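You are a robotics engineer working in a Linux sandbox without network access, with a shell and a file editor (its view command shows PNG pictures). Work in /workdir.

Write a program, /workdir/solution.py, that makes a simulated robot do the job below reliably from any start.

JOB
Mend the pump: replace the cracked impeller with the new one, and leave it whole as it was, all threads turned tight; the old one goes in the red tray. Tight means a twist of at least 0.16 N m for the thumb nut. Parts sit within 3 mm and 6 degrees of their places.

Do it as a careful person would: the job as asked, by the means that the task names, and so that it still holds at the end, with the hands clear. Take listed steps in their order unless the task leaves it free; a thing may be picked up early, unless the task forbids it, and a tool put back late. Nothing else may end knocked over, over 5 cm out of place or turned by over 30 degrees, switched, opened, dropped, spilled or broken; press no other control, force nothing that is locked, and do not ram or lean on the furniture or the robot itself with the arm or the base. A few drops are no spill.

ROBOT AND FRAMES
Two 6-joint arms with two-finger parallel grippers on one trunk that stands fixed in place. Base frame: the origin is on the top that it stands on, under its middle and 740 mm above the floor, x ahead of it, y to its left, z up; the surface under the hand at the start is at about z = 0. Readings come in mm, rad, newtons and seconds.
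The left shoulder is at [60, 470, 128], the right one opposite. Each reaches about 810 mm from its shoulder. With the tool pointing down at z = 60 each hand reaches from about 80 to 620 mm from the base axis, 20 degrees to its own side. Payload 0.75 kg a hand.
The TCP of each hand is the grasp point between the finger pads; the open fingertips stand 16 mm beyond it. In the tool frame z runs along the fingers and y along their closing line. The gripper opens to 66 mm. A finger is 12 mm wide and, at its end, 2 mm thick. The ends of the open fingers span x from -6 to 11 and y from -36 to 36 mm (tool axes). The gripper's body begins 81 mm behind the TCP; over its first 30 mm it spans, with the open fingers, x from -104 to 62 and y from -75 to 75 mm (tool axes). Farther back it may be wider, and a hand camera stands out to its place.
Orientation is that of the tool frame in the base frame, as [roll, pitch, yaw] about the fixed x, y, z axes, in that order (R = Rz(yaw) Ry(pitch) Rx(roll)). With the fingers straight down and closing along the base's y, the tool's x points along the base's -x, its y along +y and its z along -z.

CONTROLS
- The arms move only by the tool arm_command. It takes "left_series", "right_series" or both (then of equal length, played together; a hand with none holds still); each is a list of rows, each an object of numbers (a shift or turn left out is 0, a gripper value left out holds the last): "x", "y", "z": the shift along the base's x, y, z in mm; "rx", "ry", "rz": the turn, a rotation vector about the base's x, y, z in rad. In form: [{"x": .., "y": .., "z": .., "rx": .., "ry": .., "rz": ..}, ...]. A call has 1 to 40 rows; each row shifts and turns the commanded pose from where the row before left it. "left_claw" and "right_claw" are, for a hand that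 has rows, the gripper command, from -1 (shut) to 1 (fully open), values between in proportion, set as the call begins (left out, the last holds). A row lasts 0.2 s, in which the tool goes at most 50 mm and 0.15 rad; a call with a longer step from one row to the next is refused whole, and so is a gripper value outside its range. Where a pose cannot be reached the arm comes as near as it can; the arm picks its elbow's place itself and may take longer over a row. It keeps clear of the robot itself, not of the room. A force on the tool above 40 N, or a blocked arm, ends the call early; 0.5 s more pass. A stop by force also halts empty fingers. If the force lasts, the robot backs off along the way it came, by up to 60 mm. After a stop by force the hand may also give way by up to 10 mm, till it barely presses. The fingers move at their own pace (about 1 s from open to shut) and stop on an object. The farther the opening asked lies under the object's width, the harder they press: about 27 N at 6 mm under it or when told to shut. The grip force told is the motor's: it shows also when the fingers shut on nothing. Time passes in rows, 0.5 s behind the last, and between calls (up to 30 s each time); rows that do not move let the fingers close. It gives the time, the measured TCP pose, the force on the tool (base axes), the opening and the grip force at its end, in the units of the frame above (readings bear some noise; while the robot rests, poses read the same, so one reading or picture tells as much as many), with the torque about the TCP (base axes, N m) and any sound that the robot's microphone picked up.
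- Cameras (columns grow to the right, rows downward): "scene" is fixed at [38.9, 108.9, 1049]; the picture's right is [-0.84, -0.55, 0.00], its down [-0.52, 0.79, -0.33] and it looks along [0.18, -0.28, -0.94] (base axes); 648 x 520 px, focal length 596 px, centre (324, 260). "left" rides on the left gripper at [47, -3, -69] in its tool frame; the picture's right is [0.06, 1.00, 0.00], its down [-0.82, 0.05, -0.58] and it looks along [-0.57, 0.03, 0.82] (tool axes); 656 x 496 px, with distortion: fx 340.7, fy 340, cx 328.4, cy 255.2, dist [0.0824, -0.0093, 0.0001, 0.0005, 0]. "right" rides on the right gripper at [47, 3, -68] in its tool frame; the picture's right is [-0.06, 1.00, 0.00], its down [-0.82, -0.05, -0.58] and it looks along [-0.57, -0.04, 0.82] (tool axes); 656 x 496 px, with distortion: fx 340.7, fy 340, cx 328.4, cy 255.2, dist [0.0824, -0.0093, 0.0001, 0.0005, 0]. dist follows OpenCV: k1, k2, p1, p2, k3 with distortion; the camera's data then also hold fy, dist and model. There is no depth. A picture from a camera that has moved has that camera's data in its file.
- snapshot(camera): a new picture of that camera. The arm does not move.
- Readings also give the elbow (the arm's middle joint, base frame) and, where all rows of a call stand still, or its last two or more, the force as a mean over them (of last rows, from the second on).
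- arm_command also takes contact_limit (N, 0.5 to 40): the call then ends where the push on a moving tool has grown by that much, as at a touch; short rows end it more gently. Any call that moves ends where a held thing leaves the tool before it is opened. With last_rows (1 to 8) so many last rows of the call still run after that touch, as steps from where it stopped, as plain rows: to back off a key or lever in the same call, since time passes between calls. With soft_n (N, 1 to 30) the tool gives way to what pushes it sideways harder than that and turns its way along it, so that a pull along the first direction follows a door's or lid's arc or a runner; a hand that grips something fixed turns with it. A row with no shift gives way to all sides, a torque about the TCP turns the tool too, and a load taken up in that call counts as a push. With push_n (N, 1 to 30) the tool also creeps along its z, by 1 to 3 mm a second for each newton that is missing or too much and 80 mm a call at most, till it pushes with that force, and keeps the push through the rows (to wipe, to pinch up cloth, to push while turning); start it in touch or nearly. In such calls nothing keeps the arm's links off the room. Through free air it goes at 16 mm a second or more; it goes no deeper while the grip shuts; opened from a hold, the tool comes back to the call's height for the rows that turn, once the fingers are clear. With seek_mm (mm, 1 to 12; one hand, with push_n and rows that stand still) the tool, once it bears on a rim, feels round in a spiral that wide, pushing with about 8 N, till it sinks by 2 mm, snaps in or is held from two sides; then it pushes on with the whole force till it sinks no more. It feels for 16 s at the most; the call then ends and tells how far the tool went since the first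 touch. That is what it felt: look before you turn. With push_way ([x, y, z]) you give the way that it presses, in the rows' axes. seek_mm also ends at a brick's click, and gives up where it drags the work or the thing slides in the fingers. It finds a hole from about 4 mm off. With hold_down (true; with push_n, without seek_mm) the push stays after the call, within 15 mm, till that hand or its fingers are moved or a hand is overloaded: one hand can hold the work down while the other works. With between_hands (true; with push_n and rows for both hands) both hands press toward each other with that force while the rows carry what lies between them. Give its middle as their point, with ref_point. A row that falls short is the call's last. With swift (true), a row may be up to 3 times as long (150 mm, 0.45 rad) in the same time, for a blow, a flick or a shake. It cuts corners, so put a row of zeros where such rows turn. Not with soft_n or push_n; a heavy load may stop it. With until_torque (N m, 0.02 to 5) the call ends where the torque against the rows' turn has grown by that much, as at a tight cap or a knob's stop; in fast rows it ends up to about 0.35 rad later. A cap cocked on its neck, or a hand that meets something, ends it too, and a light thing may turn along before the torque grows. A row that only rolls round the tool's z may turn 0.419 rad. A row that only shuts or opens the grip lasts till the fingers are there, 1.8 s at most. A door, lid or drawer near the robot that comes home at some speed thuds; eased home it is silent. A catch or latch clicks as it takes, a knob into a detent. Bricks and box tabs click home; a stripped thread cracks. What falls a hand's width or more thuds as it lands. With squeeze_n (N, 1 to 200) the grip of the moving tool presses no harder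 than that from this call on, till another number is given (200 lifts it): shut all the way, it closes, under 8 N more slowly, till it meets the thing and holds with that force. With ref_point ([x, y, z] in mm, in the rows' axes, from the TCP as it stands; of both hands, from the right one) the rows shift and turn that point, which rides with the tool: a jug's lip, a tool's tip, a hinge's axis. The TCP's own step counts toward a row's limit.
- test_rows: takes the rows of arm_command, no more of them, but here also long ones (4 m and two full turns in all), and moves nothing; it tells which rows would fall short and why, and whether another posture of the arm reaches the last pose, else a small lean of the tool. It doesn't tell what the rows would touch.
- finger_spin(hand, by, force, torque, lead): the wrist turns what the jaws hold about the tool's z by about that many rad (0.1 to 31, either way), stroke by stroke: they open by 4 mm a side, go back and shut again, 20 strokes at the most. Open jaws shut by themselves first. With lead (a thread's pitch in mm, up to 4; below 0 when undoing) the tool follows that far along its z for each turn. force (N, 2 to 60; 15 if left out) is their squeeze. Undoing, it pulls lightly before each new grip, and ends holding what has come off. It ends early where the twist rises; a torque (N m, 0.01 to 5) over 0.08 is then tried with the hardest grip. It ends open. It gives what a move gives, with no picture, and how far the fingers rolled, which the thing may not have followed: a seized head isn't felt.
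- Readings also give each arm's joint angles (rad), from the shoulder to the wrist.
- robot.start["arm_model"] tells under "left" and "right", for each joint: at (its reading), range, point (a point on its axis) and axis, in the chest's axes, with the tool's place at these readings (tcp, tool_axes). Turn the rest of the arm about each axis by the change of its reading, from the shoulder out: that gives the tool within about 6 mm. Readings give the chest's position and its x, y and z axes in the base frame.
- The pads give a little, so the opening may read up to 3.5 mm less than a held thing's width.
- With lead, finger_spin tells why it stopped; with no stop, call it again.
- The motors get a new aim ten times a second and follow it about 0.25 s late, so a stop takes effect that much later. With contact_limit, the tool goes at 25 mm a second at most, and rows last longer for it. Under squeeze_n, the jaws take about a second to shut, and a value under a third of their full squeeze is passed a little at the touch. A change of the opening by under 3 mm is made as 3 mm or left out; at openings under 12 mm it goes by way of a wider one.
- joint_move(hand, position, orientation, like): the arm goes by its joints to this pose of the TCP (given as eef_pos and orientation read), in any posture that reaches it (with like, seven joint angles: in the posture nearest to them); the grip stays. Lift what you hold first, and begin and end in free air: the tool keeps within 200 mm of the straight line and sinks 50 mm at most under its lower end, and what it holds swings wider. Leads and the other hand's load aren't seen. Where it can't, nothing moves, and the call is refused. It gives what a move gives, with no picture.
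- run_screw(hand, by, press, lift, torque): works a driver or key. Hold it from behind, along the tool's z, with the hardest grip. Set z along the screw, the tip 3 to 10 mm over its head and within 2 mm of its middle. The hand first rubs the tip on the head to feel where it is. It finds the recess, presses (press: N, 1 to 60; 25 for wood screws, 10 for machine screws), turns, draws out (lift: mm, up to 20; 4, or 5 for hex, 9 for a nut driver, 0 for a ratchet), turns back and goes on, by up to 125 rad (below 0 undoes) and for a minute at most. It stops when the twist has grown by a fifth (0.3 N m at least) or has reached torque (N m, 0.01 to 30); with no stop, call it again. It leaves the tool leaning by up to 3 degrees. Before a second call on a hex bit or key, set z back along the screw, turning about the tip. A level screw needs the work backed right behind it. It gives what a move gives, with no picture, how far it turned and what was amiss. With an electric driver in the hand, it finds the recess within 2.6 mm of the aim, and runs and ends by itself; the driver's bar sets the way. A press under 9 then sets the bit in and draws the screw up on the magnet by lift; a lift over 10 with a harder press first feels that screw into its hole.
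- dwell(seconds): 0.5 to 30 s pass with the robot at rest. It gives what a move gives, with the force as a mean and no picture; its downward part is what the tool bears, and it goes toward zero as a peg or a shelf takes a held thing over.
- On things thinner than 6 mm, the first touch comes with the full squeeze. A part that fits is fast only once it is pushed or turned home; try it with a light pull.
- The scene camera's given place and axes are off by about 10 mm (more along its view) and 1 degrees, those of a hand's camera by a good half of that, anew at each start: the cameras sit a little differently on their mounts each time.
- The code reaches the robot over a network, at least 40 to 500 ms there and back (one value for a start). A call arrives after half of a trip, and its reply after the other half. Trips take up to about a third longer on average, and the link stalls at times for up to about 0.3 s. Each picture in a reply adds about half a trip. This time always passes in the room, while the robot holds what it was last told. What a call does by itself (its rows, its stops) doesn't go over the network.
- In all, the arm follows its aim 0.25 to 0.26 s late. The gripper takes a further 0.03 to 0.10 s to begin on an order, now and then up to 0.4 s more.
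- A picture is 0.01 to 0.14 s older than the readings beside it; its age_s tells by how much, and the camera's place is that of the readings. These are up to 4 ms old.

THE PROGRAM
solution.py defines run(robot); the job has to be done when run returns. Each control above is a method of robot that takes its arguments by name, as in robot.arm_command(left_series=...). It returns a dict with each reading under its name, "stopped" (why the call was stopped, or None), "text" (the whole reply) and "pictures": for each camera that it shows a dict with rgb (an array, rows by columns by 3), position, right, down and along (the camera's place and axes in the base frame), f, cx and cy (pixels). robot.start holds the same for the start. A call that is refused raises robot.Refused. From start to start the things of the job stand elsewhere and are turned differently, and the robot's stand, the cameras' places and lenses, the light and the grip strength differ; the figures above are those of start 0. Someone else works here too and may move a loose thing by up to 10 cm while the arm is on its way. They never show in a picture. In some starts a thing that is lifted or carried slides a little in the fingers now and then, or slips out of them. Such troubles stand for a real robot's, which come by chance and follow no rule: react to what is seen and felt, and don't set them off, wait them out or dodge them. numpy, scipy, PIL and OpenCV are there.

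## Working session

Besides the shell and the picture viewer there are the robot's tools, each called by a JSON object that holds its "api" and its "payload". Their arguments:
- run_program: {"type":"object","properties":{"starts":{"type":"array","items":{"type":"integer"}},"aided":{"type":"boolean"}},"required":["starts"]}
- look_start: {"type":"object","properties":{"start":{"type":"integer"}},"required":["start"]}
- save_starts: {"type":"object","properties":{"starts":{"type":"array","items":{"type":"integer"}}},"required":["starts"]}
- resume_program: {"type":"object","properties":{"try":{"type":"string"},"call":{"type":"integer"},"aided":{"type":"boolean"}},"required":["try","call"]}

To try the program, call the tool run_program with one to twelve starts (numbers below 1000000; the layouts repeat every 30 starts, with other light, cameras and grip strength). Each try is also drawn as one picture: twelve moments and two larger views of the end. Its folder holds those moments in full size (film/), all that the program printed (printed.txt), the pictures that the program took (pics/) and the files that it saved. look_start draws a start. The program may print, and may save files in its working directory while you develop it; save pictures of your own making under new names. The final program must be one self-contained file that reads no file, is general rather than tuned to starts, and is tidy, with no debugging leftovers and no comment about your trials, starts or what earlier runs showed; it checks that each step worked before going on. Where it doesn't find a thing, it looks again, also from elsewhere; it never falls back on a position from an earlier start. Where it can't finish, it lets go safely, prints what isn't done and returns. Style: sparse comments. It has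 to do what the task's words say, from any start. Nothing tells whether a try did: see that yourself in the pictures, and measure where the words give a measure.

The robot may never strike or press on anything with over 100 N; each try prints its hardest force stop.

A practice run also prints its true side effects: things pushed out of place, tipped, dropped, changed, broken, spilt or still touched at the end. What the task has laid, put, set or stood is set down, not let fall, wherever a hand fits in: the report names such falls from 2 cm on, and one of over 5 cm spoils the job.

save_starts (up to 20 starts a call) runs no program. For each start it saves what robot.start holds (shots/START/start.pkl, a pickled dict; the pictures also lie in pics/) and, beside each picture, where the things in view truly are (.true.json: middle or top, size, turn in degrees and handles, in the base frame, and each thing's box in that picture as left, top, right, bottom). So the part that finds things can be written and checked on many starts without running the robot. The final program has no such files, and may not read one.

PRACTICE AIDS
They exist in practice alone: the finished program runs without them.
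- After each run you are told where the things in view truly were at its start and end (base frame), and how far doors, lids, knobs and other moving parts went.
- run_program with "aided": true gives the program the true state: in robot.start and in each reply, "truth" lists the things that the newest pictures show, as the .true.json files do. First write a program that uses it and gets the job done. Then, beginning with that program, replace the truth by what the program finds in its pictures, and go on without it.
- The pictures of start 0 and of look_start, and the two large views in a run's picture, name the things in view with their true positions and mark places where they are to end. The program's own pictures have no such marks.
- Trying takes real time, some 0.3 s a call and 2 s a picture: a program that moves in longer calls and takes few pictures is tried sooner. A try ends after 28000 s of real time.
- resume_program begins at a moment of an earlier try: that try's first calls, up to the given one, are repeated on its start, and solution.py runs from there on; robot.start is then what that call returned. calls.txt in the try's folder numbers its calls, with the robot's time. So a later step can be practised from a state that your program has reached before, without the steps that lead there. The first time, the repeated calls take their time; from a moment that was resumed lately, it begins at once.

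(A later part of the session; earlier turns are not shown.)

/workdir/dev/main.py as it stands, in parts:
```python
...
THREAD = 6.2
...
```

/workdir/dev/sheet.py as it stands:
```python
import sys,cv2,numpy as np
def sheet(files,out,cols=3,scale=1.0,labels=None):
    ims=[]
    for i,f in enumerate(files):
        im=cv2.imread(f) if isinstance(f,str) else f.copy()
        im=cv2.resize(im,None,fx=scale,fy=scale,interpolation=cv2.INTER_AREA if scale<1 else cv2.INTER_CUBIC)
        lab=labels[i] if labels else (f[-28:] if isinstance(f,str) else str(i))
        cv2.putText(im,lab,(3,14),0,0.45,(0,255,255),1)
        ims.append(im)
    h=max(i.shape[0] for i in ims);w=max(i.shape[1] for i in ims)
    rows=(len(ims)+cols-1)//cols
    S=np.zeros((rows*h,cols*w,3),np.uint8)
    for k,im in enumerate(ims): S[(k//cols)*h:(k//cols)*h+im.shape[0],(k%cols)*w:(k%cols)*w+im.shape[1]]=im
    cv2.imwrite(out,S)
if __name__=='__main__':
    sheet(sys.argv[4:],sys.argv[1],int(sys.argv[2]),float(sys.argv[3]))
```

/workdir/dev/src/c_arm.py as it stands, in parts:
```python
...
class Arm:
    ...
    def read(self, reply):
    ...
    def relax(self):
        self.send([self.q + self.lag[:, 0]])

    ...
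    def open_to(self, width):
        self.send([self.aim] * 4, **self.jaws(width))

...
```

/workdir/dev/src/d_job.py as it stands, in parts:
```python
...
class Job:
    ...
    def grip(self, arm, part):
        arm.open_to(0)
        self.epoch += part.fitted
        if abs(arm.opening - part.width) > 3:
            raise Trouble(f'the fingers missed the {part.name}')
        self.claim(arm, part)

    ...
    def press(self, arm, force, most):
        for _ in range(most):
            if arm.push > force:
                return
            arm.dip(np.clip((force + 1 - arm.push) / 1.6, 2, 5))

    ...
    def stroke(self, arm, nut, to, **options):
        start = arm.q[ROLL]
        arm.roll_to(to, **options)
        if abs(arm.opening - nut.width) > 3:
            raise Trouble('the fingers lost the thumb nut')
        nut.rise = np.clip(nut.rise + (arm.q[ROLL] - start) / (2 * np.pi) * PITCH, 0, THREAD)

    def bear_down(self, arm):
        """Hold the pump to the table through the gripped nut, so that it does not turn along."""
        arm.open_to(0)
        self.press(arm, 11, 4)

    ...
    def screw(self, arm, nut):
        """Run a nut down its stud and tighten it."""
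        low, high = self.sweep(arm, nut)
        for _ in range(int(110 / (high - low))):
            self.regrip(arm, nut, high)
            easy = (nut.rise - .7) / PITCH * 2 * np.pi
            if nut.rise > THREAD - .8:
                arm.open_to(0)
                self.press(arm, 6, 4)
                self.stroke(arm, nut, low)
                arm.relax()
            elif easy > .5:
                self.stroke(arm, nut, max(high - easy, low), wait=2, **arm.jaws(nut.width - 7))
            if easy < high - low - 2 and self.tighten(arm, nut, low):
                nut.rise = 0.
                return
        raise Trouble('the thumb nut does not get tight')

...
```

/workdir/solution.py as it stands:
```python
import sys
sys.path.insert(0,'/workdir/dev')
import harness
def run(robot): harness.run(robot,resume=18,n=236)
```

```bash
cd /workdir; cat dev/harness.py dev/build.py dev/lv.py; ls runs; wc runs/021_start3/printed.txt; ls runs/021_start3
```

```text
import pickle,time,traceback,copy,sys,shutil
import numpy as np
import main
from main import *
np.set_printoptions(precision=1,suppress=True,linewidth=220)
def state(o): return {k:v for k,v in vars(o).items() if k!='robot'}
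Arm.__getstate__=state; Job.__getstate__=state
class Rec:
    def __init__(s,robot):
        s.r=robot; s.start=robot.start; s.Refused=robot.Refused; s.n=0; s.truth=robot.start.get('truth'); s.t=robot.start['time_s']; s.job=None; s.log=[]
    def __getattr__(s,k):
        f=getattr(s.r,k)
        def g(**kw):
            try: r=f(**kw)
            except s.r.Refused as e: s.n+=1; P('REFUSED',k,e); raise
            s.n+=1; s.t=r.get('time_s',s.t)
            if k=='snapshot':
                s.truth=r.get('truth'); j=s.job; fr=j.free; j.free=None
                s.log.append(dict(n=s.n,cam=kw['camera'],job=pickle.dumps(j),truth=s.truth,fits=[],data={a:b for a,b in r['pictures'][kw['camera']].items() if a!='rgb'},stack=[x.name for x in traceback.extract_stack() if 'main' in x.filename])); j.free=fr
            odd=[l[:200] for l in r['text'].split('\n') if l.strip() and not l.startswith(('left_','right_','chest','time_s','stops so far','left joints allow','right joints allow'))]
            if odd and k!='snapshot': P('!!',k,odd)
            return r
        return g
R=None
def P(*a): print('%3d %4.0f'%(R.n,R.t),*a,flush=True)
def tr(*names): return ' '.join('%s%s/%d/%d'%(t['name'][:7].replace(' ','_'),[int(v) for v in t['centre']],t['yaw'],t['tilt']) for t in (R.truth or []) if 'tilt' in t and any(n in t['name'] for n in names)).replace(', ',',')
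def key(part): return {'thumb nut':'nut','cover':'cover','shaft cap':'cap','cracked impeller':'cracked','new impeller':'new'}[part.name]
def hook(cls,name,after=None,before=None):
    f=getattr(cls,name)
    def g(self,*a,**k):
        if before: before(self,*a,**k)
        r=f(self,*a,**k)
        if after: after(self,r,*a,**k)
        return r
    setattr(cls,name,g)
LAST=[0.]
def on_best(self,r,shape,*a,**k):
    LAST[0]=r[0]
    if R.log and r[1] is not None: R.log[-1]['fits'].append((r[0],self.outline(shape,inv(self.pose)@r[1])[1].astype(np.float32)))
def on_match(self,r,picture,part,*a,**k):
    if r:
        sc=picture.fit(part.shape,r[0],[.01]*6,pose(),(3,))[0]; on_best(picture,(sc,r[0]),part.shape)
        P('   match',part.name,r[0][:3,3],'yaw %.0f sc %.2f share %.2f'%(np.degrees(yaw(r[0])),sc,picture.share(part.colour,part.shape,r[0])),tr(key(part)))
    else: P('   match',part.name,'NONE',tr(key(part)))
def hold(a): return 'hold %s tilt %.1f'%(a.hold[:3,3],np.degrees(np.arctan2(a.hold[0,2],-a.hold[2,2])))
def install():
    hook(Picture,'best',on_best)
    hook(Job,'match',on_match)
    hook(Job,'look',lambda s,r,arm,*a,**k:P('   look',arm.side[0],'sc %.2f'%LAST[0],s.pump[:3,3],'yaw %.1f tilt %.1f'%tuple(np.degrees([yaw(s.pump),tilt(s.pump)])),'tcp',arm.at()[:3,3],tr('drain')))
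    hook(Job,'measure',lambda s,r,pic,part,*a:P('   measure',part.name,'sc %.2f'%LAST[0],r if r is None else round(r,2),'believed %.2f'%part.rise,tr(key(part))))
    hook(Job,'check_hold',lambda s,r,arm,*a:P('   check_hold sc %.2f'%LAST[0],hold(arm),'op',arm.opening,tr(key(arm.part))))
    hook(Arm,'calibrate',lambda s,r,*a:P('   calibrate',s.side,'%.2f'%r,s.camera[:3,3],np.degrees(Rotation.from_matrix(s.camera[:3,:3]).as_euler('xyz')),'offset',np.degrees(s.offset)))
    N=[0]
    def pre_settle(s,T,point=PAD,**k): N[0]=R.n,s.error(T,point)
    hook(Arm,'settle',lambda s,r,T,point=PAD,**k:R.n>N[0][0] and P('   settle %d'%(R.n-N[0][0]),N[0][1]*[1,1,1,57,57,57],'->',s.error(T,point)*[1,1,1,57,57,57]),pre_settle)
    for name in('dip',):
        hook(Arm,name,lambda s,r,dz,name=name,**k:P('   %s %.1f z %.1f push %.1f op %.1f'%(name,dz,s.at()[2,3],s.push,s.opening)))
    for name in('move','travel'):
        hook(Arm,name,lambda s,r,T,*a,name=name,**k:P('   %s'%name,T[:3,3],'err',s.error(T)*[1,1,1,57,57,57],'push %.1f'%s.push))
    hook(Arm,'roll_to',lambda s,r,a,**k:P('   roll %.2f at %.2f twist %.2f push %.1f op %.1f'%(a,s.q[ROLL],s.twist,s.push,s.opening)))
    for name in('find_pump','approach','grip','lift','release','set_down','find_tray','insert','search','unscrew','screw','bear_down','scene','push_home','tighten','recover'):
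        if hasattr(Job,name): hook(Job,name,before=lambda s,*a,name=name,**k:P(' ',name))
    hook(Job,'roomy_roll',lambda s,r,*a:P('   roomy',r))
    hook(Job,'free_spot',lambda s,r,*a:P('  spot',r[:2,3]))
    def checkpoint(s,action,part):
        P('== %s %s'%(action,part.name)); pickle.dump(s,open('state%d.pkl'%R.n,'wb')); pickle.dump(R.log,open('looks.pkl','wb'))
        if R.left is not None:
            R.left-=1
            if R.left<0: raise KeyboardInterrupt
    hook(Job,'perform',before=checkpoint)
def run(robot,resume=None,n=0,steps=None,script=None):
    global R
    first=R is None
    R=Rec(robot); R.left=steps
    if first: install()
    shutil.copy('/workdir/dev/main.py','main_used.py')
    if resume:
        import glob
        job=pickle.load(open(glob.glob('/workdir/runs/%03d_*/state%d.pkl'%(resume,n))[0],'rb')); R.n=n
        job.robot=R; job.todo=[t for t in job.todo if t[0]!='tighten']
        for a in job.arms: a.robot=R; vars(a).setdefault('adrift',False)
    else: job=Job(R)
    R.job=job; t=time.time()
    try:
        if script: exec(open('/workdir/dev/'+script).read(),dict(globals(),job=job,R=R))
        else: type(main.run)(main.run.__code__,dict(vars(main),Job=lambda robot:job))(R)
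    except KeyboardInterrupt: pass
    except Exception: traceback.print_exc(file=sys.stdout)
    finally:
        pickle.dump(R.log,open('looks.pkl','wb')); pickle.dump(job,open('state%d.pkl'%R.n,'wb'))
        P('end; real %.0f s, pictures %d'%(time.time()-t,len(R.log)),'todo',len(job.todo))
import sys,glob
src=''.join(open(f).read() for f in sorted(glob.glob('/workdir/dev/src/*.py')))
open('/workdir/dev/main.py','w').write(src)
mode=sys.argv[1] if len(sys.argv)>1 else 'none'
if mode=='clean': open('/workdir/solution.py','w').write(src)
elif mode=='dev':
    open('/workdir/solution.py','w').write("import sys\nsys.path.insert(0,'/workdir/dev')\nimport harness\ndef run(robot): harness.run(robot,%s)\n"%','.join(sys.argv[2:]))
import sys,pickle,glob;sys.path.insert(0,'/workdir/dev')
from harness import *
from sheet import sheet
def folder(run): return glob.glob('/workdir/runs/%03d_*'%int(run))[0]
import functools,os
@functools.cache
def looks(run):
    L=pickle.load(open(folder(run)+'/looks.pkl','rb')); F=sorted(glob.glob(folder(run)+'/pics/*.png'),key=lambda f:int(os.path.basename(f).split('_')[0]))[-len(L):]
    for l,f in zip(L,F): l['file']=f; assert l['cam'] in f
    return {l['n']:l for l in L}
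def rgb(run,l): return cv2.imread(l['file'])[:,:,::-1]
def restore(run,n):
    l=looks(run)[n]; job=pickle.loads(l['job']); pic=Picture(dict(l['data'],rgb=rgb(run,l))); arm=None
    if l['cam']!='scene':
        arm=job.arms[l['cam']=='right']; pic.joints=arm.q; arm.place(pic)
    return job,arm,pic,l
if __name__=='__main__':
    run=sys.argv[1]; L=looks(run)
    if len(sys.argv)==2: print([(n,l['stack'][-3]) for n,l in L.items()]); sys.exit()
    cols,scale=int(sys.argv[2]),float(sys.argv[3]); ns=[]
    for a in sys.argv[4:]:
        if '-' in a: lo,hi=map(int,a.split('-')); ns+=[n for n in L if lo<=n<=hi]
        else: ns.append(int(a))
    ims=[]
    for n in ns:
        im=cv2.resize(np.ascontiguousarray(rgb(run,L[n])[:,:,::-1]),None,fx=scale,fy=scale,interpolation=cv2.INTER_AREA if scale<1 else cv2.INTER_CUBIC)
        for (sc,uv),c in zip(L[n]['fits'],[(0,255,0),(255,0,255),(0,255,255),(0,0,255),(255,255,0)]*9):
            for p in ((uv+.5)*scale-.5).round().astype(int): im[min(p[1],im.shape[0]-1),min(p[0],im.shape[1]-1)]=c
        ims.append(im)
    sheet(ims,'/workdir/dev/a.png',cols,1,['%d %s'%(n,' '.join('%.2f'%f[0] for f in L[n]['fits'])) for n in ns])
002_start1
004_start0
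005_start21
006_start19
006_start3
007_start3
008_start3
009_start3
010_start3
011_start3
012_start3
013_start3
014_start15
015_start3
016_start3
017_start3
018_start3
019_start3
020_start3
021_start3
  236  2894 16839 runs/021_start3/printed.txt
calls.txt
film
film.png
looks.pkl
main_used.py
pics
printed.txt
solution.py
state236.pkl
state266.pkl
state289.pkl
state367.pkl
state436.pkl
```

```bash
cd /workdir; cat runs/021_start3/printed.txt | cut -c1-200
```

```text
236  467 == fit shaft cap
236  467   approach
237  471    travel [ 72.8 215.7  93. ] err [-1.1  0.3 -1.7  0.8  0.2  0.4] push 1.9
238  471    match shaft cap [ 72.9 215.6  -1. ] yaw -65 sc 0.97 share 0.82 shaft_c[80,216,7]/-64/0
238  471    roomy -1.2
239  474    travel [ 72.9 215.6  93.5] err [ 1.3  0.9 -1.1  0.2 -0.2  0.5] push -1.2
240  474    match shaft cap [ 72.  215.9  -1.2] yaw -65 sc 0.94 share 0.84 shaft_c[80,216,7]/-64/0
241  477    move [ 72.  215.9  41.8] err [ 0.4  1.1 -0.8  0.2 -0.1  0.2] push 1.9
242  480    move [ 72.  215.9  17.8] err [ 0.5 -0.  -0.1  0.1 -0.1  0.1] push 1.2
243  480    match shaft cap [ 71.  215.8   0.2] yaw -65 sc 0.81 share 0.89 shaft_c[80,216,7]/-64/0
244  481   grip
245  483   lift
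246  485    move [ 71.6 216.3  42.6] err [-0.2  1.7 -2.1  0.5  0.  -0. ] push -3.0
247  485    check_hold sc 0.81 hold [-0.5 -0.1 17.3] tilt -0.1 op 13.9 shaft_c[80,214,35]/-64/0
247  485   insert
248  491    travel [193.1  55.  139.2] err [ 0.3 -0.7  1.7 -0.5 -0.1  0.3] push -1.4
249  491    check_hold sc 0.81 hold [-0.5 -0.  17.7] tilt -0.0 op 13.9 shaft_c[202,56,127]/19/0
249  491    look l sc 0.85 [193.4  55.2   0.1] yaw -50.3 tilt 0.4 tcp [192.8  55.7 137.5] drain_p[207,59,49]/-49/0
250  493    move [193.8  55.  121.7] err [ 0.7  0.5  1.  -0.2 -0.1  0.2] push 1.4
251  494    settle 1 [ 0.7  0.5  1.  -0.2 -0.1  0.2] -> [ 0.5  0.3  1.5 -0.2 -0.1  0.1]
252  494    check_hold sc 0.85 hold [-0.7  0.  17.9] tilt 0.0 op 13.9 shaft_c[203,55,110]/20/1
252  494    look l sc 0.80 [193.1  54.9   0.3] yaw -50.3 tilt 0.4 tcp [193.4  54.7 120.3] drain_p[207,59,49]/-49/0
253  496    dip 7.1 z 112.0 push 1.6 op 13.9
254  497    dip 3.0 z 109.0 push 2.5 op 13.9
255  497    check_hold sc 0.80 hold [-0.7  0.  17.9] tilt 0.1 op 13.9 shaft_c[203,56,98]/20/0
255  497    look l sc 0.81 [194.5  54.8   0.4] yaw -50.1 tilt 0.6 tcp [193.8  55.3 109. ] drain_p[207,59,49]/-49/0
255  497   push_home
256  499    dip 5.0 z 107.0 push 6.4 op 13.9
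257  500 !! arm_command ['heard: snap']
257  500    dip 5.0 z 106.1 push 10.4 op 13.9
258  502    dip 3.5 z 106.0 push 14.5 op 13.9
259  503    dip 2.0 z 106.0 push 16.8 op 13.9
261  505    dip -1.5 z 106.1 push -6.7 op 13.9
262  506    dip 5.0 z 106.0 push 12.3 op 13.9
262  506   release
265  511    move [193.8  54.4 131. ] err [ 0.5  0.1  3.5 -0.4 -0.2  0. ] push -2.6
266  511    look l sc 0.85 [193.5  54.6  -0.2] yaw -50.2 tilt 0.0 tcp [193.3  54.3 127.5] drain_p[207,59,49]/-49/0
266  511    measure shaft cap sc 0.85 0.17 believed 0.00 shaft_c[203,55,96]/20/0
266  511 == fit cover
266  511   approach
267  517    travel [288.8 431.9 111.8] err [-0.1 -0.6 -0.7 -0.1  0.5  0.2] push 2.1
268  517    match cover [289.  432.   -1.4] yaw 11 sc 0.98 share 0.22 pump_co[297,434,28]/12/0
269  520    move [288.8 431.9  79.6] err [-0.9  0.7  0.1  0.2  0.4 -0.2] push 2.1
270  522    move [288.8 431.9  55.6] err [-0.3 -0.2 -0.8  0.1 -0.   0.1] push 1.5
271  522    match cover [288.6 431.8  -0.9] yaw 11 sc 0.86 share 0.20 pump_co[297,434,28]/12/0
272  524   grip
273  526   lift
274  528    move [288.4 431.6  81.3] err [-0.6  0.4 -1.8  0.1  0.   0.1] push -3.2
275  528    check_hold sc 0.86 hold [ 0.4  0.4 57.1] tilt -0.4 op 20.9 pump_co[298,433,55]/12/0
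275  528   insert
276  534    travel [193.4  54.6 173.4] err [ 1.8 -0.4  4.8 -0.4 -0.5 -0.4] push -2.0
277  534    check_hold sc 0.86 hold [ 0.4  0.2 58.5] tilt -0.5 op 20.9 pump_co[201,56,138]/-53/1
277  534    look l sc 0.84 [193.   54.2  -1.7] yaw -50.1 tilt 0.2 tcp [191.7  54.9 168.7] drain_p[207,59,49]/-49/0
278  537    move [193.2  54.9 155.2] err [-0.3  1.   1.4 -0.4  0.2  0.3] push 0.8
279  538    settle 1 [-0.4  0.6  1.4 -0.4  0.2  0.3] -> [-0.  -0.3  0.5 -0.4  0.2  0. ]
280  538    check_hold sc 0.84 hold [ 0.4  0.2 58.5] tilt -0.5 op 20.9 pump_co[203,55,124]/-49/0
280  538    look l sc 0.83 [193.   53.6  -1.8] yaw -50.1 tilt 0.3 tcp [193.   54.8 154.8] drain_p[207,59,49]/-49/0
281  540    dip 8.6 z 147.8 push 1.1 op 20.9
282  541    dip 3.0 z 144.5 push 1.5 op 20.9
283  542    dip 3.0 z 142.2 push 1.7 op 20.9
284  542    check_hold sc 0.83 hold [-0.   0.4 58.6] tilt -0.1 op 20.9 pump_co[203,56,111]/-49/1
284  542    look l sc 0.78 [192.9  53.8  -0. ] yaw -50.1 tilt 0.4 tcp [193.5  55.  142.2] drain_p[207,59,49]/-49/0
284  542   push_home
285  544    move [193.5  55.  130.5] err [-0.1  0.3 -1.1  0.1 -0.   0.1] push 7.6
285  544   release
288  549    move [193.7  54.3 156.7] err [-0.1  0.3  1.1  0.1  0.1 -0. ] push -1.3
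289  549    look l sc 0.77 [193.   54.4  -0.1] yaw -50.0 tilt 0.5 tcp [193.8  54.1 155.6] drain_p[207,59,49]/-49/0
289  549    measure cover sc 0.78 -0.07 believed 0.00 pump_co[203,55,100]/-49/0
289  549 == fit thumb nut
289  549   approach
290  554    travel [ 92.5 159.8 102.6] err [ 1.2  0.9 -1.4  0.2 -0.  -0.1] push 2.4
291  554    match thumb nut NONE thumb_n[51,203,16]/-178/0 thumb_n[353,75,16]/97/0
291  554    match thumb nut [ 43.4 204.   -0.4] yaw 139 sc 0.72 share 0.99 thumb_n[51,203,16]/-178/0 thumb_n[353,75,16]/97/0
291  554    roomy 0
292  557    travel [ 43.4 204.  101.1] err [-0.6  1.  -2.3  0.6 -0.1 -0.3] push 0.3
293  557    match thumb nut [ 43.3 203.8   0.3] yaw 139 sc 0.88 share 0.99 thumb_n[51,203,16]/-178/0 thumb_n[353,75,16]/97/0
293  557    roomy 0
294  559    move [ 43.3 203.8  57.3] err [ 0.4  0.2  0.8  0.1 -0.1  0.3] push 1.1
295  562    move [ 43.3 203.8  33.3] err [ 0.6  0.6  0.6  0.1 -0.   0.4] push 1.8
296  562    match thumb nut [ 42.3 203.6   0.5] yaw 139 sc 0.65 share 1.00 thumb_n[51,203,16]/-178/0 thumb_n[353,75,16]/97/0
297  563   grip
298  565   lift
299  567    move [ 42.5 203.5  57.6] err [ 0.   1.  -1.6  0.3 -0.2  0. ] push -3.6
300  567    check_hold sc 0.65 hold [-0.1  0.1 32.5] tilt -0.1 op 25.2 thumb_n[50,202,42]/-178/0 thumb_n[353,75,16]/97/0
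300  567   insert
301  572    travel [160.4  94.7 149.1] err [ 0.  -0.9  1.6 -0.5  0.   0.1] push 2.0
302  572    check_hold sc 0.65 hold [-0.1  0.1 32.4] tilt -0.1 op 25.2 thumb_n[169,96,130]/-159/0 thumb_n[353,75,16]/97/0
302  572    look l sc 0.75 [193.9  53.6   0.2] yaw -50.2 tilt 0.4 tcp [160.3  95.6 147.4] drain_p[207,59,49]/-49/0
303  574    move [160.2  94.4 130.8] err [ 0.1  0.4  0.5 -0.1 -0.1 -0.2] push 1.7
304  574    check_hold sc 0.75 hold [-0.1  0.1 32.3] tilt 0.0 op 25.2 thumb_n[169,94,113]/-159/1 thumb_n[353,75,16]/97/0
304  574    look l sc 0.75 [193.6  53.7   0.4] yaw -50.3 tilt 0.6 tcp [160.1  94.1 130.2] drain_p[207,59,49]/-49/0
305  577    dip 8.4 z 120.2 push 2.3 op 25.2
306  578    dip 3.0 z 116.4 push 1.7 op 25.2
307  578    check_hold sc 0.75 hold [-0.4  0.  32.6] tilt 0.3 op 25.2 thumb_n[169,95,100]/-159/0 thumb_n[353,75,16]/97/0
307  578    look l sc 0.59 [193.3  53.8   1.8] yaw -50.7 tilt 2.2 tcp [159.7  95.1 116.4] drain_p[206,59,49]/-49/0
308  579    dip 3.3 z 116.3 push 7.4 op 25.2
309  582    roll -2.80 at -2.78 twist 0.02 push 7.2 op 25.2
310  583   screw
311  587    roll 2.80 at 2.79 twist -0.01 push 1.0 op 35.4
312  587    look l sc 0.74 [192.8  54.6   0.5] yaw -50.6 tilt 0.1 tcp [158.9  94.7 116.2] drain_p[206,59,49]/-49/0
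312  587    measure thumb nut sc 0.71 5.36 believed 5.76 thumb_n[169,95,99]/44/0 thumb_n[353,75,16]/97/0
314  591    dip 2.9 z 116.1 push 7.1 op 25.5
315  594    roll -2.80 at -2.78 twist 0.02 push 2.8 op 25.5
317  600    roll 2.80 at 2.79 twist 0.02 push 0.1 op 35.4
318  600    look l sc 0.74 [192.7  54.5   0.8] yaw -50.7 tilt 0.1 tcp [159.4  94.  115.1] drain_p[206,59,49]/-49/0
318  600    measure thumb nut sc 0.73 4.19 believed 4.63 thumb_n[169,95,98]/83/0 thumb_n[353,75,16]/97/0
319  605    roll -2.80 at -2.78 twist 0.00 push -0.1 op 25.2
320  609    roll 2.80 at 2.79 twist 0.04 push -0.2 op 35.4
321  609    look l sc 0.65 [192.9  54.2   1. ] yaw -51.0 tilt 0.1 tcp [160.   93.7 115.3] drain_p[206,59,49]/-49/0
321  609    measure thumb nut sc 0.75 3.03 believed 3.48 thumb_n[169,95,97]/122/0 thumb_n[353,75,16]/97/0
322  614    roll -2.80 at -2.78 twist 0.09 push -0.1 op 25.2
323  618    roll 2.80 at 2.79 twist 0.04 push 0.3 op 35.4
324  618    look l sc 0.63 [193.1  54.1   1.1] yaw -51.3 tilt 0.2 tcp [160.1  93.6 115.5] drain_p[207,59,49]/-49/0
324  618    measure thumb nut sc 0.74 2.19 believed 2.32 thumb_n[169,96,96]/161/0 thumb_n[353,75,16]/97/0
325  623    roll -2.80 at -2.78 twist 0.02 push 0.4 op 25.5
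326  628    roll 2.80 at 2.79 twist 0.04 push -0.6 op 35.4
327  628    look l sc 0.65 [192.6  54.6   1.2] yaw -51.5 tilt 0.2 tcp [160.   93.7 115.9] drain_p[206,60,49]/-50/0
327  628    measure thumb nut sc 0.71 1.45 believed 1.36 thumb_n[169,96,96]/-158/0 thumb_n[353,75,16]/97/0
328  630    settle 1 [ 0.2  1.8 -2.4 -1.1 -0.3  0.1] -> [ 0.   0.5  1.4 -0.2 -0.1 -0.5]
330  635    roll -1.67 at -1.65 twist 0.07 push -0.1 op 25.5
331  638    roll 2.80 at 2.79 twist -0.01 push -0.3 op 35.4
332  638    look l sc 0.66 [192.6  54.4   0.9] yaw -51.3 tilt 0.1 tcp [160.   95.1 112.3] drain_p[206,60,49]/-50/0
332  638    measure thumb nut sc 0.69 0.8 believed 0.70 thumb_n[169,96,95]/-53/0 thumb_n[353,75,16]/97/0
332  638   tighten
332  638   bear_down
334  642    dip 5.0 z 112.2 push 10.1 op 25.2
335  643    dip 2.0 z 112.2 push 11.2 op 25.2
336  645    roll 2.40 at 2.41 twist 0.06 push 11.9 op 25.2
337  646    roll 2.00 at 2.01 twist 0.02 push 11.1 op 25.2
338  647    roll 1.60 at 1.61 twist 0.02 push 11.1 op 25.2
339  649    roll 1.20 at 1.21 twist 0.03 push 11.4 op 25.2
340  650    roll 0.80 at 0.82 twist 0.02 push 12.6 op 25.2
341  652    roll 0.40 at 0.41 twist 0.07 push 13.0 op 25.2
342  653    roll 0.00 at 0.01 twist 0.06 push 12.7 op 25.2
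343  654    roll -0.40 at -0.39 twist 0.05 push 11.8 op 25.2
344  656    roll -0.80 at -0.79 twist 0.01 push 11.6 op 25.2
345  657    roll -1.20 at -1.19 twist 0.04 push 13.0 op 25.2
346  659    roll -1.60 at -1.59 twist 0.04 push 13.7 op 25.2
347  660    roll -2.00 at -1.99 twist 0.02 push 15.6 op 25.2
348  662    roll -2.40 at -2.39 twist 0.04 push 11.0 op 25.5
349  663    roll -2.80 at -2.79 twist 0.03 push 7.9 op 25.5
351  668    roll 2.80 at 2.79 twist 0.03 push 0.5 op 35.4
352  668    look l sc 0.64 [192.6  54.2   0.7] yaw -51.1 tilt 0.0 tcp [158.7  94.5 111.4] drain_p[207,59,49]/-49/0
352  668    measure thumb nut sc 0.62 0.04 believed 0.00 thumb_n[169,95,94]/-14/0 thumb_n[353,75,16]/97/0
352  668   tighten
352  668   bear_down
354  672    dip 5.0 z 111.5 push 10.8 op 25.2
355  673    dip 2.0 z 111.5 push 12.1 op 25.2
356  674    roll 2.40 at 2.41 twist 0.01 push 12.3 op 25.2
357  676    roll 2.00 at 2.01 twist 0.05 push 10.9 op 25.2
358  677    roll 1.60 at 1.61 twist 0.04 push 9.9 op 25.2
359  678    roll 1.20 at 1.21 twist 0.04 push 9.7 op 25.2
360  680    roll 0.80 at 0.81 twist 0.05 push 13.8 op 25.2
361  681    roll 0.40 at 0.41 twist 0.06 push 12.9 op 25.2
362  683    roll 0.00 at 0.03 twist 0.20 push 11.0 op 25.2
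363  684    roll -0.24 at -0.20 twist 0.34 push 13.0 op 25.2
366  689    move [159.6  95.3 145.6] err [0.1 0.1 0.1 0.2 0.2 0. ] push -2.6
367  689    look l sc 0.72 [194.1  54.2   0.5] yaw -49.8 tilt 0.7 tcp [159.5  95.4 145.5] drain_p[207,59,49]/-49/0
367  689    measure thumb nut sc 0.78 -0.06 believed 0.00 thumb_n[169,95,93]/175/0 thumb_n[353,75,16]/97/0
367  689 == fit thumb nut
367  689   approach
368  694    travel [343.9  72.5 101. ] err [ 1.  -0.4  1.  -0.3 -0.1 -0.1] push 1.5
369  694    match thumb nut [343.3  73.4   1. ] yaw 164 sc 0.82 share 1.00 thumb_n[169,95,93]/175/0 thumb_n[353,75,16]/97/0
369  694    roomy 0
370  696    move [343.3  73.4  58. ] err [0.1 0.4 0.8 0.  0.  0. ] push 2.8
371  698    move [343.3  73.4  34. ] err [ 0.2  0.2 -0.4 -0.   0.   0.1] push 1.1
372  698    match thumb nut [343.2  72.6   1.6] yaw 164 sc 0.67 share 1.00 thumb_n[169,95,93]/175/0 thumb_n[353,75,16]/97/0
373  700   grip
374  702   lift
375  704    move [342.8  74.   58.1] err [ 0.6 -0.6  3.8 -0.6 -0.4  0. ] push -2.0
376  704    check_hold sc 0.67 hold [-1.5 -0.  32.8] tilt 0.2 op 25.5 thumb_n[169,95,93]/175/0 thumb_n[353,75,37]/97/1
376  704   insert
377  709    travel [226.7  17.1 150.5] err [ 1.3  0.6 -0.4 -0.1 -0.1  0.4] push 1.8
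378  709    check_hold sc 0.67 hold [-0.9 -0.  33.9] tilt -0.1 op 25.2 thumb_n[169,95,93]/175/0 thumb_n[235,17,132]/78/0
378  709    look l sc 0.80 [193.3  55.3   0.9] yaw -49.9 tilt 0.6 tcp [225.4  16.7 150.9] drain_p[207,59,49]/-49/0
379  711    move [227.5  16.  132.8] err [ 0.6 -0.   0.4 -0.2 -0.   0.1] push 0.0
380  711    check_hold sc 0.80 hold [-0.9 -0.  34. ] tilt -0.2 op 25.2 thumb_n[169,95,93]/175/0 thumb_n[237,16,114]/78/1
380  711    look l sc 0.76 [193.2  55.1   0.8] yaw -49.8 tilt 0.6 tcp [227.   15.8 132.4] drain_p[207,59,49]/-49/0
381  714    dip 8.6 z 123.4 push 1.3 op 25.2
382  714    dip 3.0 z 119.3 push 1.8 op 25.2
383  714    check_hold sc 0.76 hold [-1.  -0.  34.1] tilt -0.3 op 25.2 thumb_n[169,95,93]/175/0 thumb_n[237,16,100]/79/0
383  714    look l sc 0.73 [193.1  54.9   0.8] yaw -49.7 tilt 0.6 tcp [226.8  15.9 119.3] drain_p[207,59,49]/-49/0
384  716    dip 3.2 z 118.2 push 6.0 op 25.2
385  717    dip 2.0 z 118.2 push 11.0 op 25.2
386  720    roll -2.80 at -2.79 twist 0.03 push 4.9 op 25.2
387  721   screw
388  725    roll 2.80 at 2.78 twist 0.01 push -0.4 op 35.4
389  725    look l sc 0.63 [193.8  56.1  -0.2] yaw -51.2 tilt 0.4 tcp [227.1  14.1 117.9] drain_p[207,59,49]/-49/0
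389  725    measure thumb nut sc 0.67 5.86 believed 5.76 thumb_n[169,95,93]/175/0 thumb_n[237,16,99]/-80/0
390  727    settle 1 [ 0.2  1.9 -1.3 -0.2 -0.5  0.1] -> [-0.   0.   0.7 -0.5 -0.6  1.2]
393  731    dip 4.3 z 116.0 push 9.2 op 25.2
394  735    roll -2.80 at -2.79 twist 0.04 push 3.1 op 25.2
396  740    roll 2.80 at 2.78 twist -0.02 push 1.1 op 35.4
397  740    look l sc 0.62 [194.2  56.2   0.1] yaw -51.1 tilt 0.3 tcp [226.9  15.  115.6] drain_p[207,59,49]/-49/0
397  740    measure thumb nut sc 0.67 5.02 believed 4.94 thumb_n[169,95,93]/175/0 thumb_n[237,16,98]/-37/0
398  745    roll -2.80 at -2.79 twist 0.02 push -0.1 op 25.2
399  750    roll 2.80 at 2.78 twist -0.01 push -0.8 op 35.4
400  750    look l sc 0.65 [193.4  54.    0.1] yaw -50.1 tilt 0.4 tcp [227.1  15.6 115.1] drain_p[206,57,49]/-48/0
400  750    measure thumb nut sc 0.73 4.13 believed 4.10 thumb_n[168,92,93]/176/0 thumb_n[237,15,97]/3/0
401  754    roll -2.80 at -2.79 twist 0.02 push -0.7 op 25.5
402  759    roll 2.80 at 2.79 twist 0.00 push -0.9 op 35.4
403  759    look l sc 0.65 [193.1  53.8   0. ] yaw -49.4 tilt 0.4 tcp [226.   15.5 115.7] drain_p[206,56,49]/-48/0
403  759    measure thumb nut sc 0.70 3.26 believed 3.23 thumb_n[167,91,93]/176/0 thumb_n[237,14,96]/42/0
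404  760    settle 1 [ 1.8 -1.2 -1.6 -0.7 -0.7  0.1] -> [ 0.3  0.3 -0.2 -0.4 -0.6 -0.9]
406  766    roll -2.80 at -2.79 twist 0.03 push 0.0 op 25.5
407  770    roll 2.80 at 2.79 twist 0.01 push -0.9 op 35.4
408  770    look l sc 0.66 [192.6  52.3   0.3] yaw -48.5 tilt 0.4 tcp [227.1  13.8 114.5] drain_p[206,55,49]/-47/0
408  770    measure thumb nut sc 0.69 2.39 believed 2.36 thumb_n[166,89,93]/177/0 thumb_n[237,14,95]/80/0
409  775    roll -2.80 at -2.78 twist 0.01 push 0.2 op 25.2
410  780    roll 2.80 at 2.79 twist 0.01 push -0.4 op 35.4
411  780    look l sc 0.66 [191.7  51.5   0.1] yaw -48.3 tilt 0.4 tcp [227.1  13.6 114.2] drain_p[205,54,49]/-47/0
411  780    measure thumb nut sc 0.69 1.43 believed 1.49 thumb_n[165,88,93]/178/0 thumb_n[237,13,95]/121/0
412  784    roll -1.93 at -1.92 twist -0.01 push -0.6 op 25.2
413  788    roll 2.80 at 2.79 twist 0.00 push -0.2 op 35.1
414  788    look l sc 0.66 [198.1  55.2   0.2] yaw -54.5 tilt 0.4 tcp [227.1  13.5 114.7] drain_p[212,58,49]/-53/0
414  788    measure thumb nut sc 0.71 0.73 believed 0.70 thumb_n[176,96,93]/171/0 thumb_n[239,13,94]/-150/0
416  791    settle 2 [ 2.1 -0.5 -2.8 -0.3 -0.6  0.2] -> [-0.4  0.2  0.7 -0.3 -0.3  0.7]
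417  792   tighten
417  792   bear_down
419  796    dip 5.0 z 111.2 push 7.4 op 25.2
420  797    dip 2.9 z 111.2 push 7.6 op 25.2
421  798    dip 2.8 z 111.2 push 10.4 op 25.2
422  799    dip 2.0 z 111.2 push 12.8 op 25.2
423  800    roll 2.38 at 2.39 twist 0.03 push 12.1 op 25.2
424  801    roll 1.98 at 1.98 twist 0.06 push 12.1 op 25.2
425  802    roll 1.58 at 1.58 twist 0.03 push 15.3 op 25.2
426  804    roll 1.18 at 1.18 twist 0.06 push 15.9 op 25.5
427  805    roll 0.78 at 0.78 twist 0.05 push 15.5 op 25.5
428  807    roll 0.38 at 0.39 twist 0.11 push 13.4 op 25.5
429  808    roll 0.13 at 0.15 twist 0.22 push 14.8 op 25.5
430  809    roll -0.07 at -0.04 twist 0.29 push 15.3 op 25.5
431  810    roll -0.15 at -0.12 twist 0.39 push 13.2 op 25.2
434  815    move [229.7  11.  145.9] err [-0.5 -0.2  3.6 -0.1  0.1  0. ] push -2.1
435  815    look l sc 0.67 [198.8  54.6  -0.2] yaw -53.6 tilt 0.6 tcp [230.2  11.2 142.3] drain_p[212,57,49]/-53/0
435  815    measure thumb nut sc 0.72 0.0 believed 0.00 thumb_n[176,96,93]/171/0 thumb_n[239,13,93]/49/0
436  818 end; real 504 s, pictures 44 todo 0
```

```bash
cd /workdir; python - <<'E'
import re
p='dev/src/d_job.py'; s=open(p).read()
old=s[s.index("            if nut.rise > THREAD - .8:\n                arm.open_to(0)"):s.index("            if easy < high - low - 2 and")]
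new='''            if easy > .5:
                self.bear_down(arm, 7)
                self.stroke(arm, nut, max(high - easy, low))
                arm.relax()
'''
s=s.replace(old,new)
s=s.replace('''    def bear_down(self, arm):''','''    def bear_down(self, arm, force=11):''').replace('''        arm.open_to(0)
        self.press(arm, 11, 4)''','''        arm.open_to(0)
        self.press(arm, force, 4)''')
open(p,'w').write(s)
E
python dev/build.py dev; cat solution.py; nproc; free -g
```

```text
import sys
sys.path.insert(0,'/workdir/dev')
import harness
def run(robot): harness.run(robot,)
2
               total        used        free      shared  buff/cache   available
Mem:               3           0           3           0           0           3
Swap:              0           0           0
```

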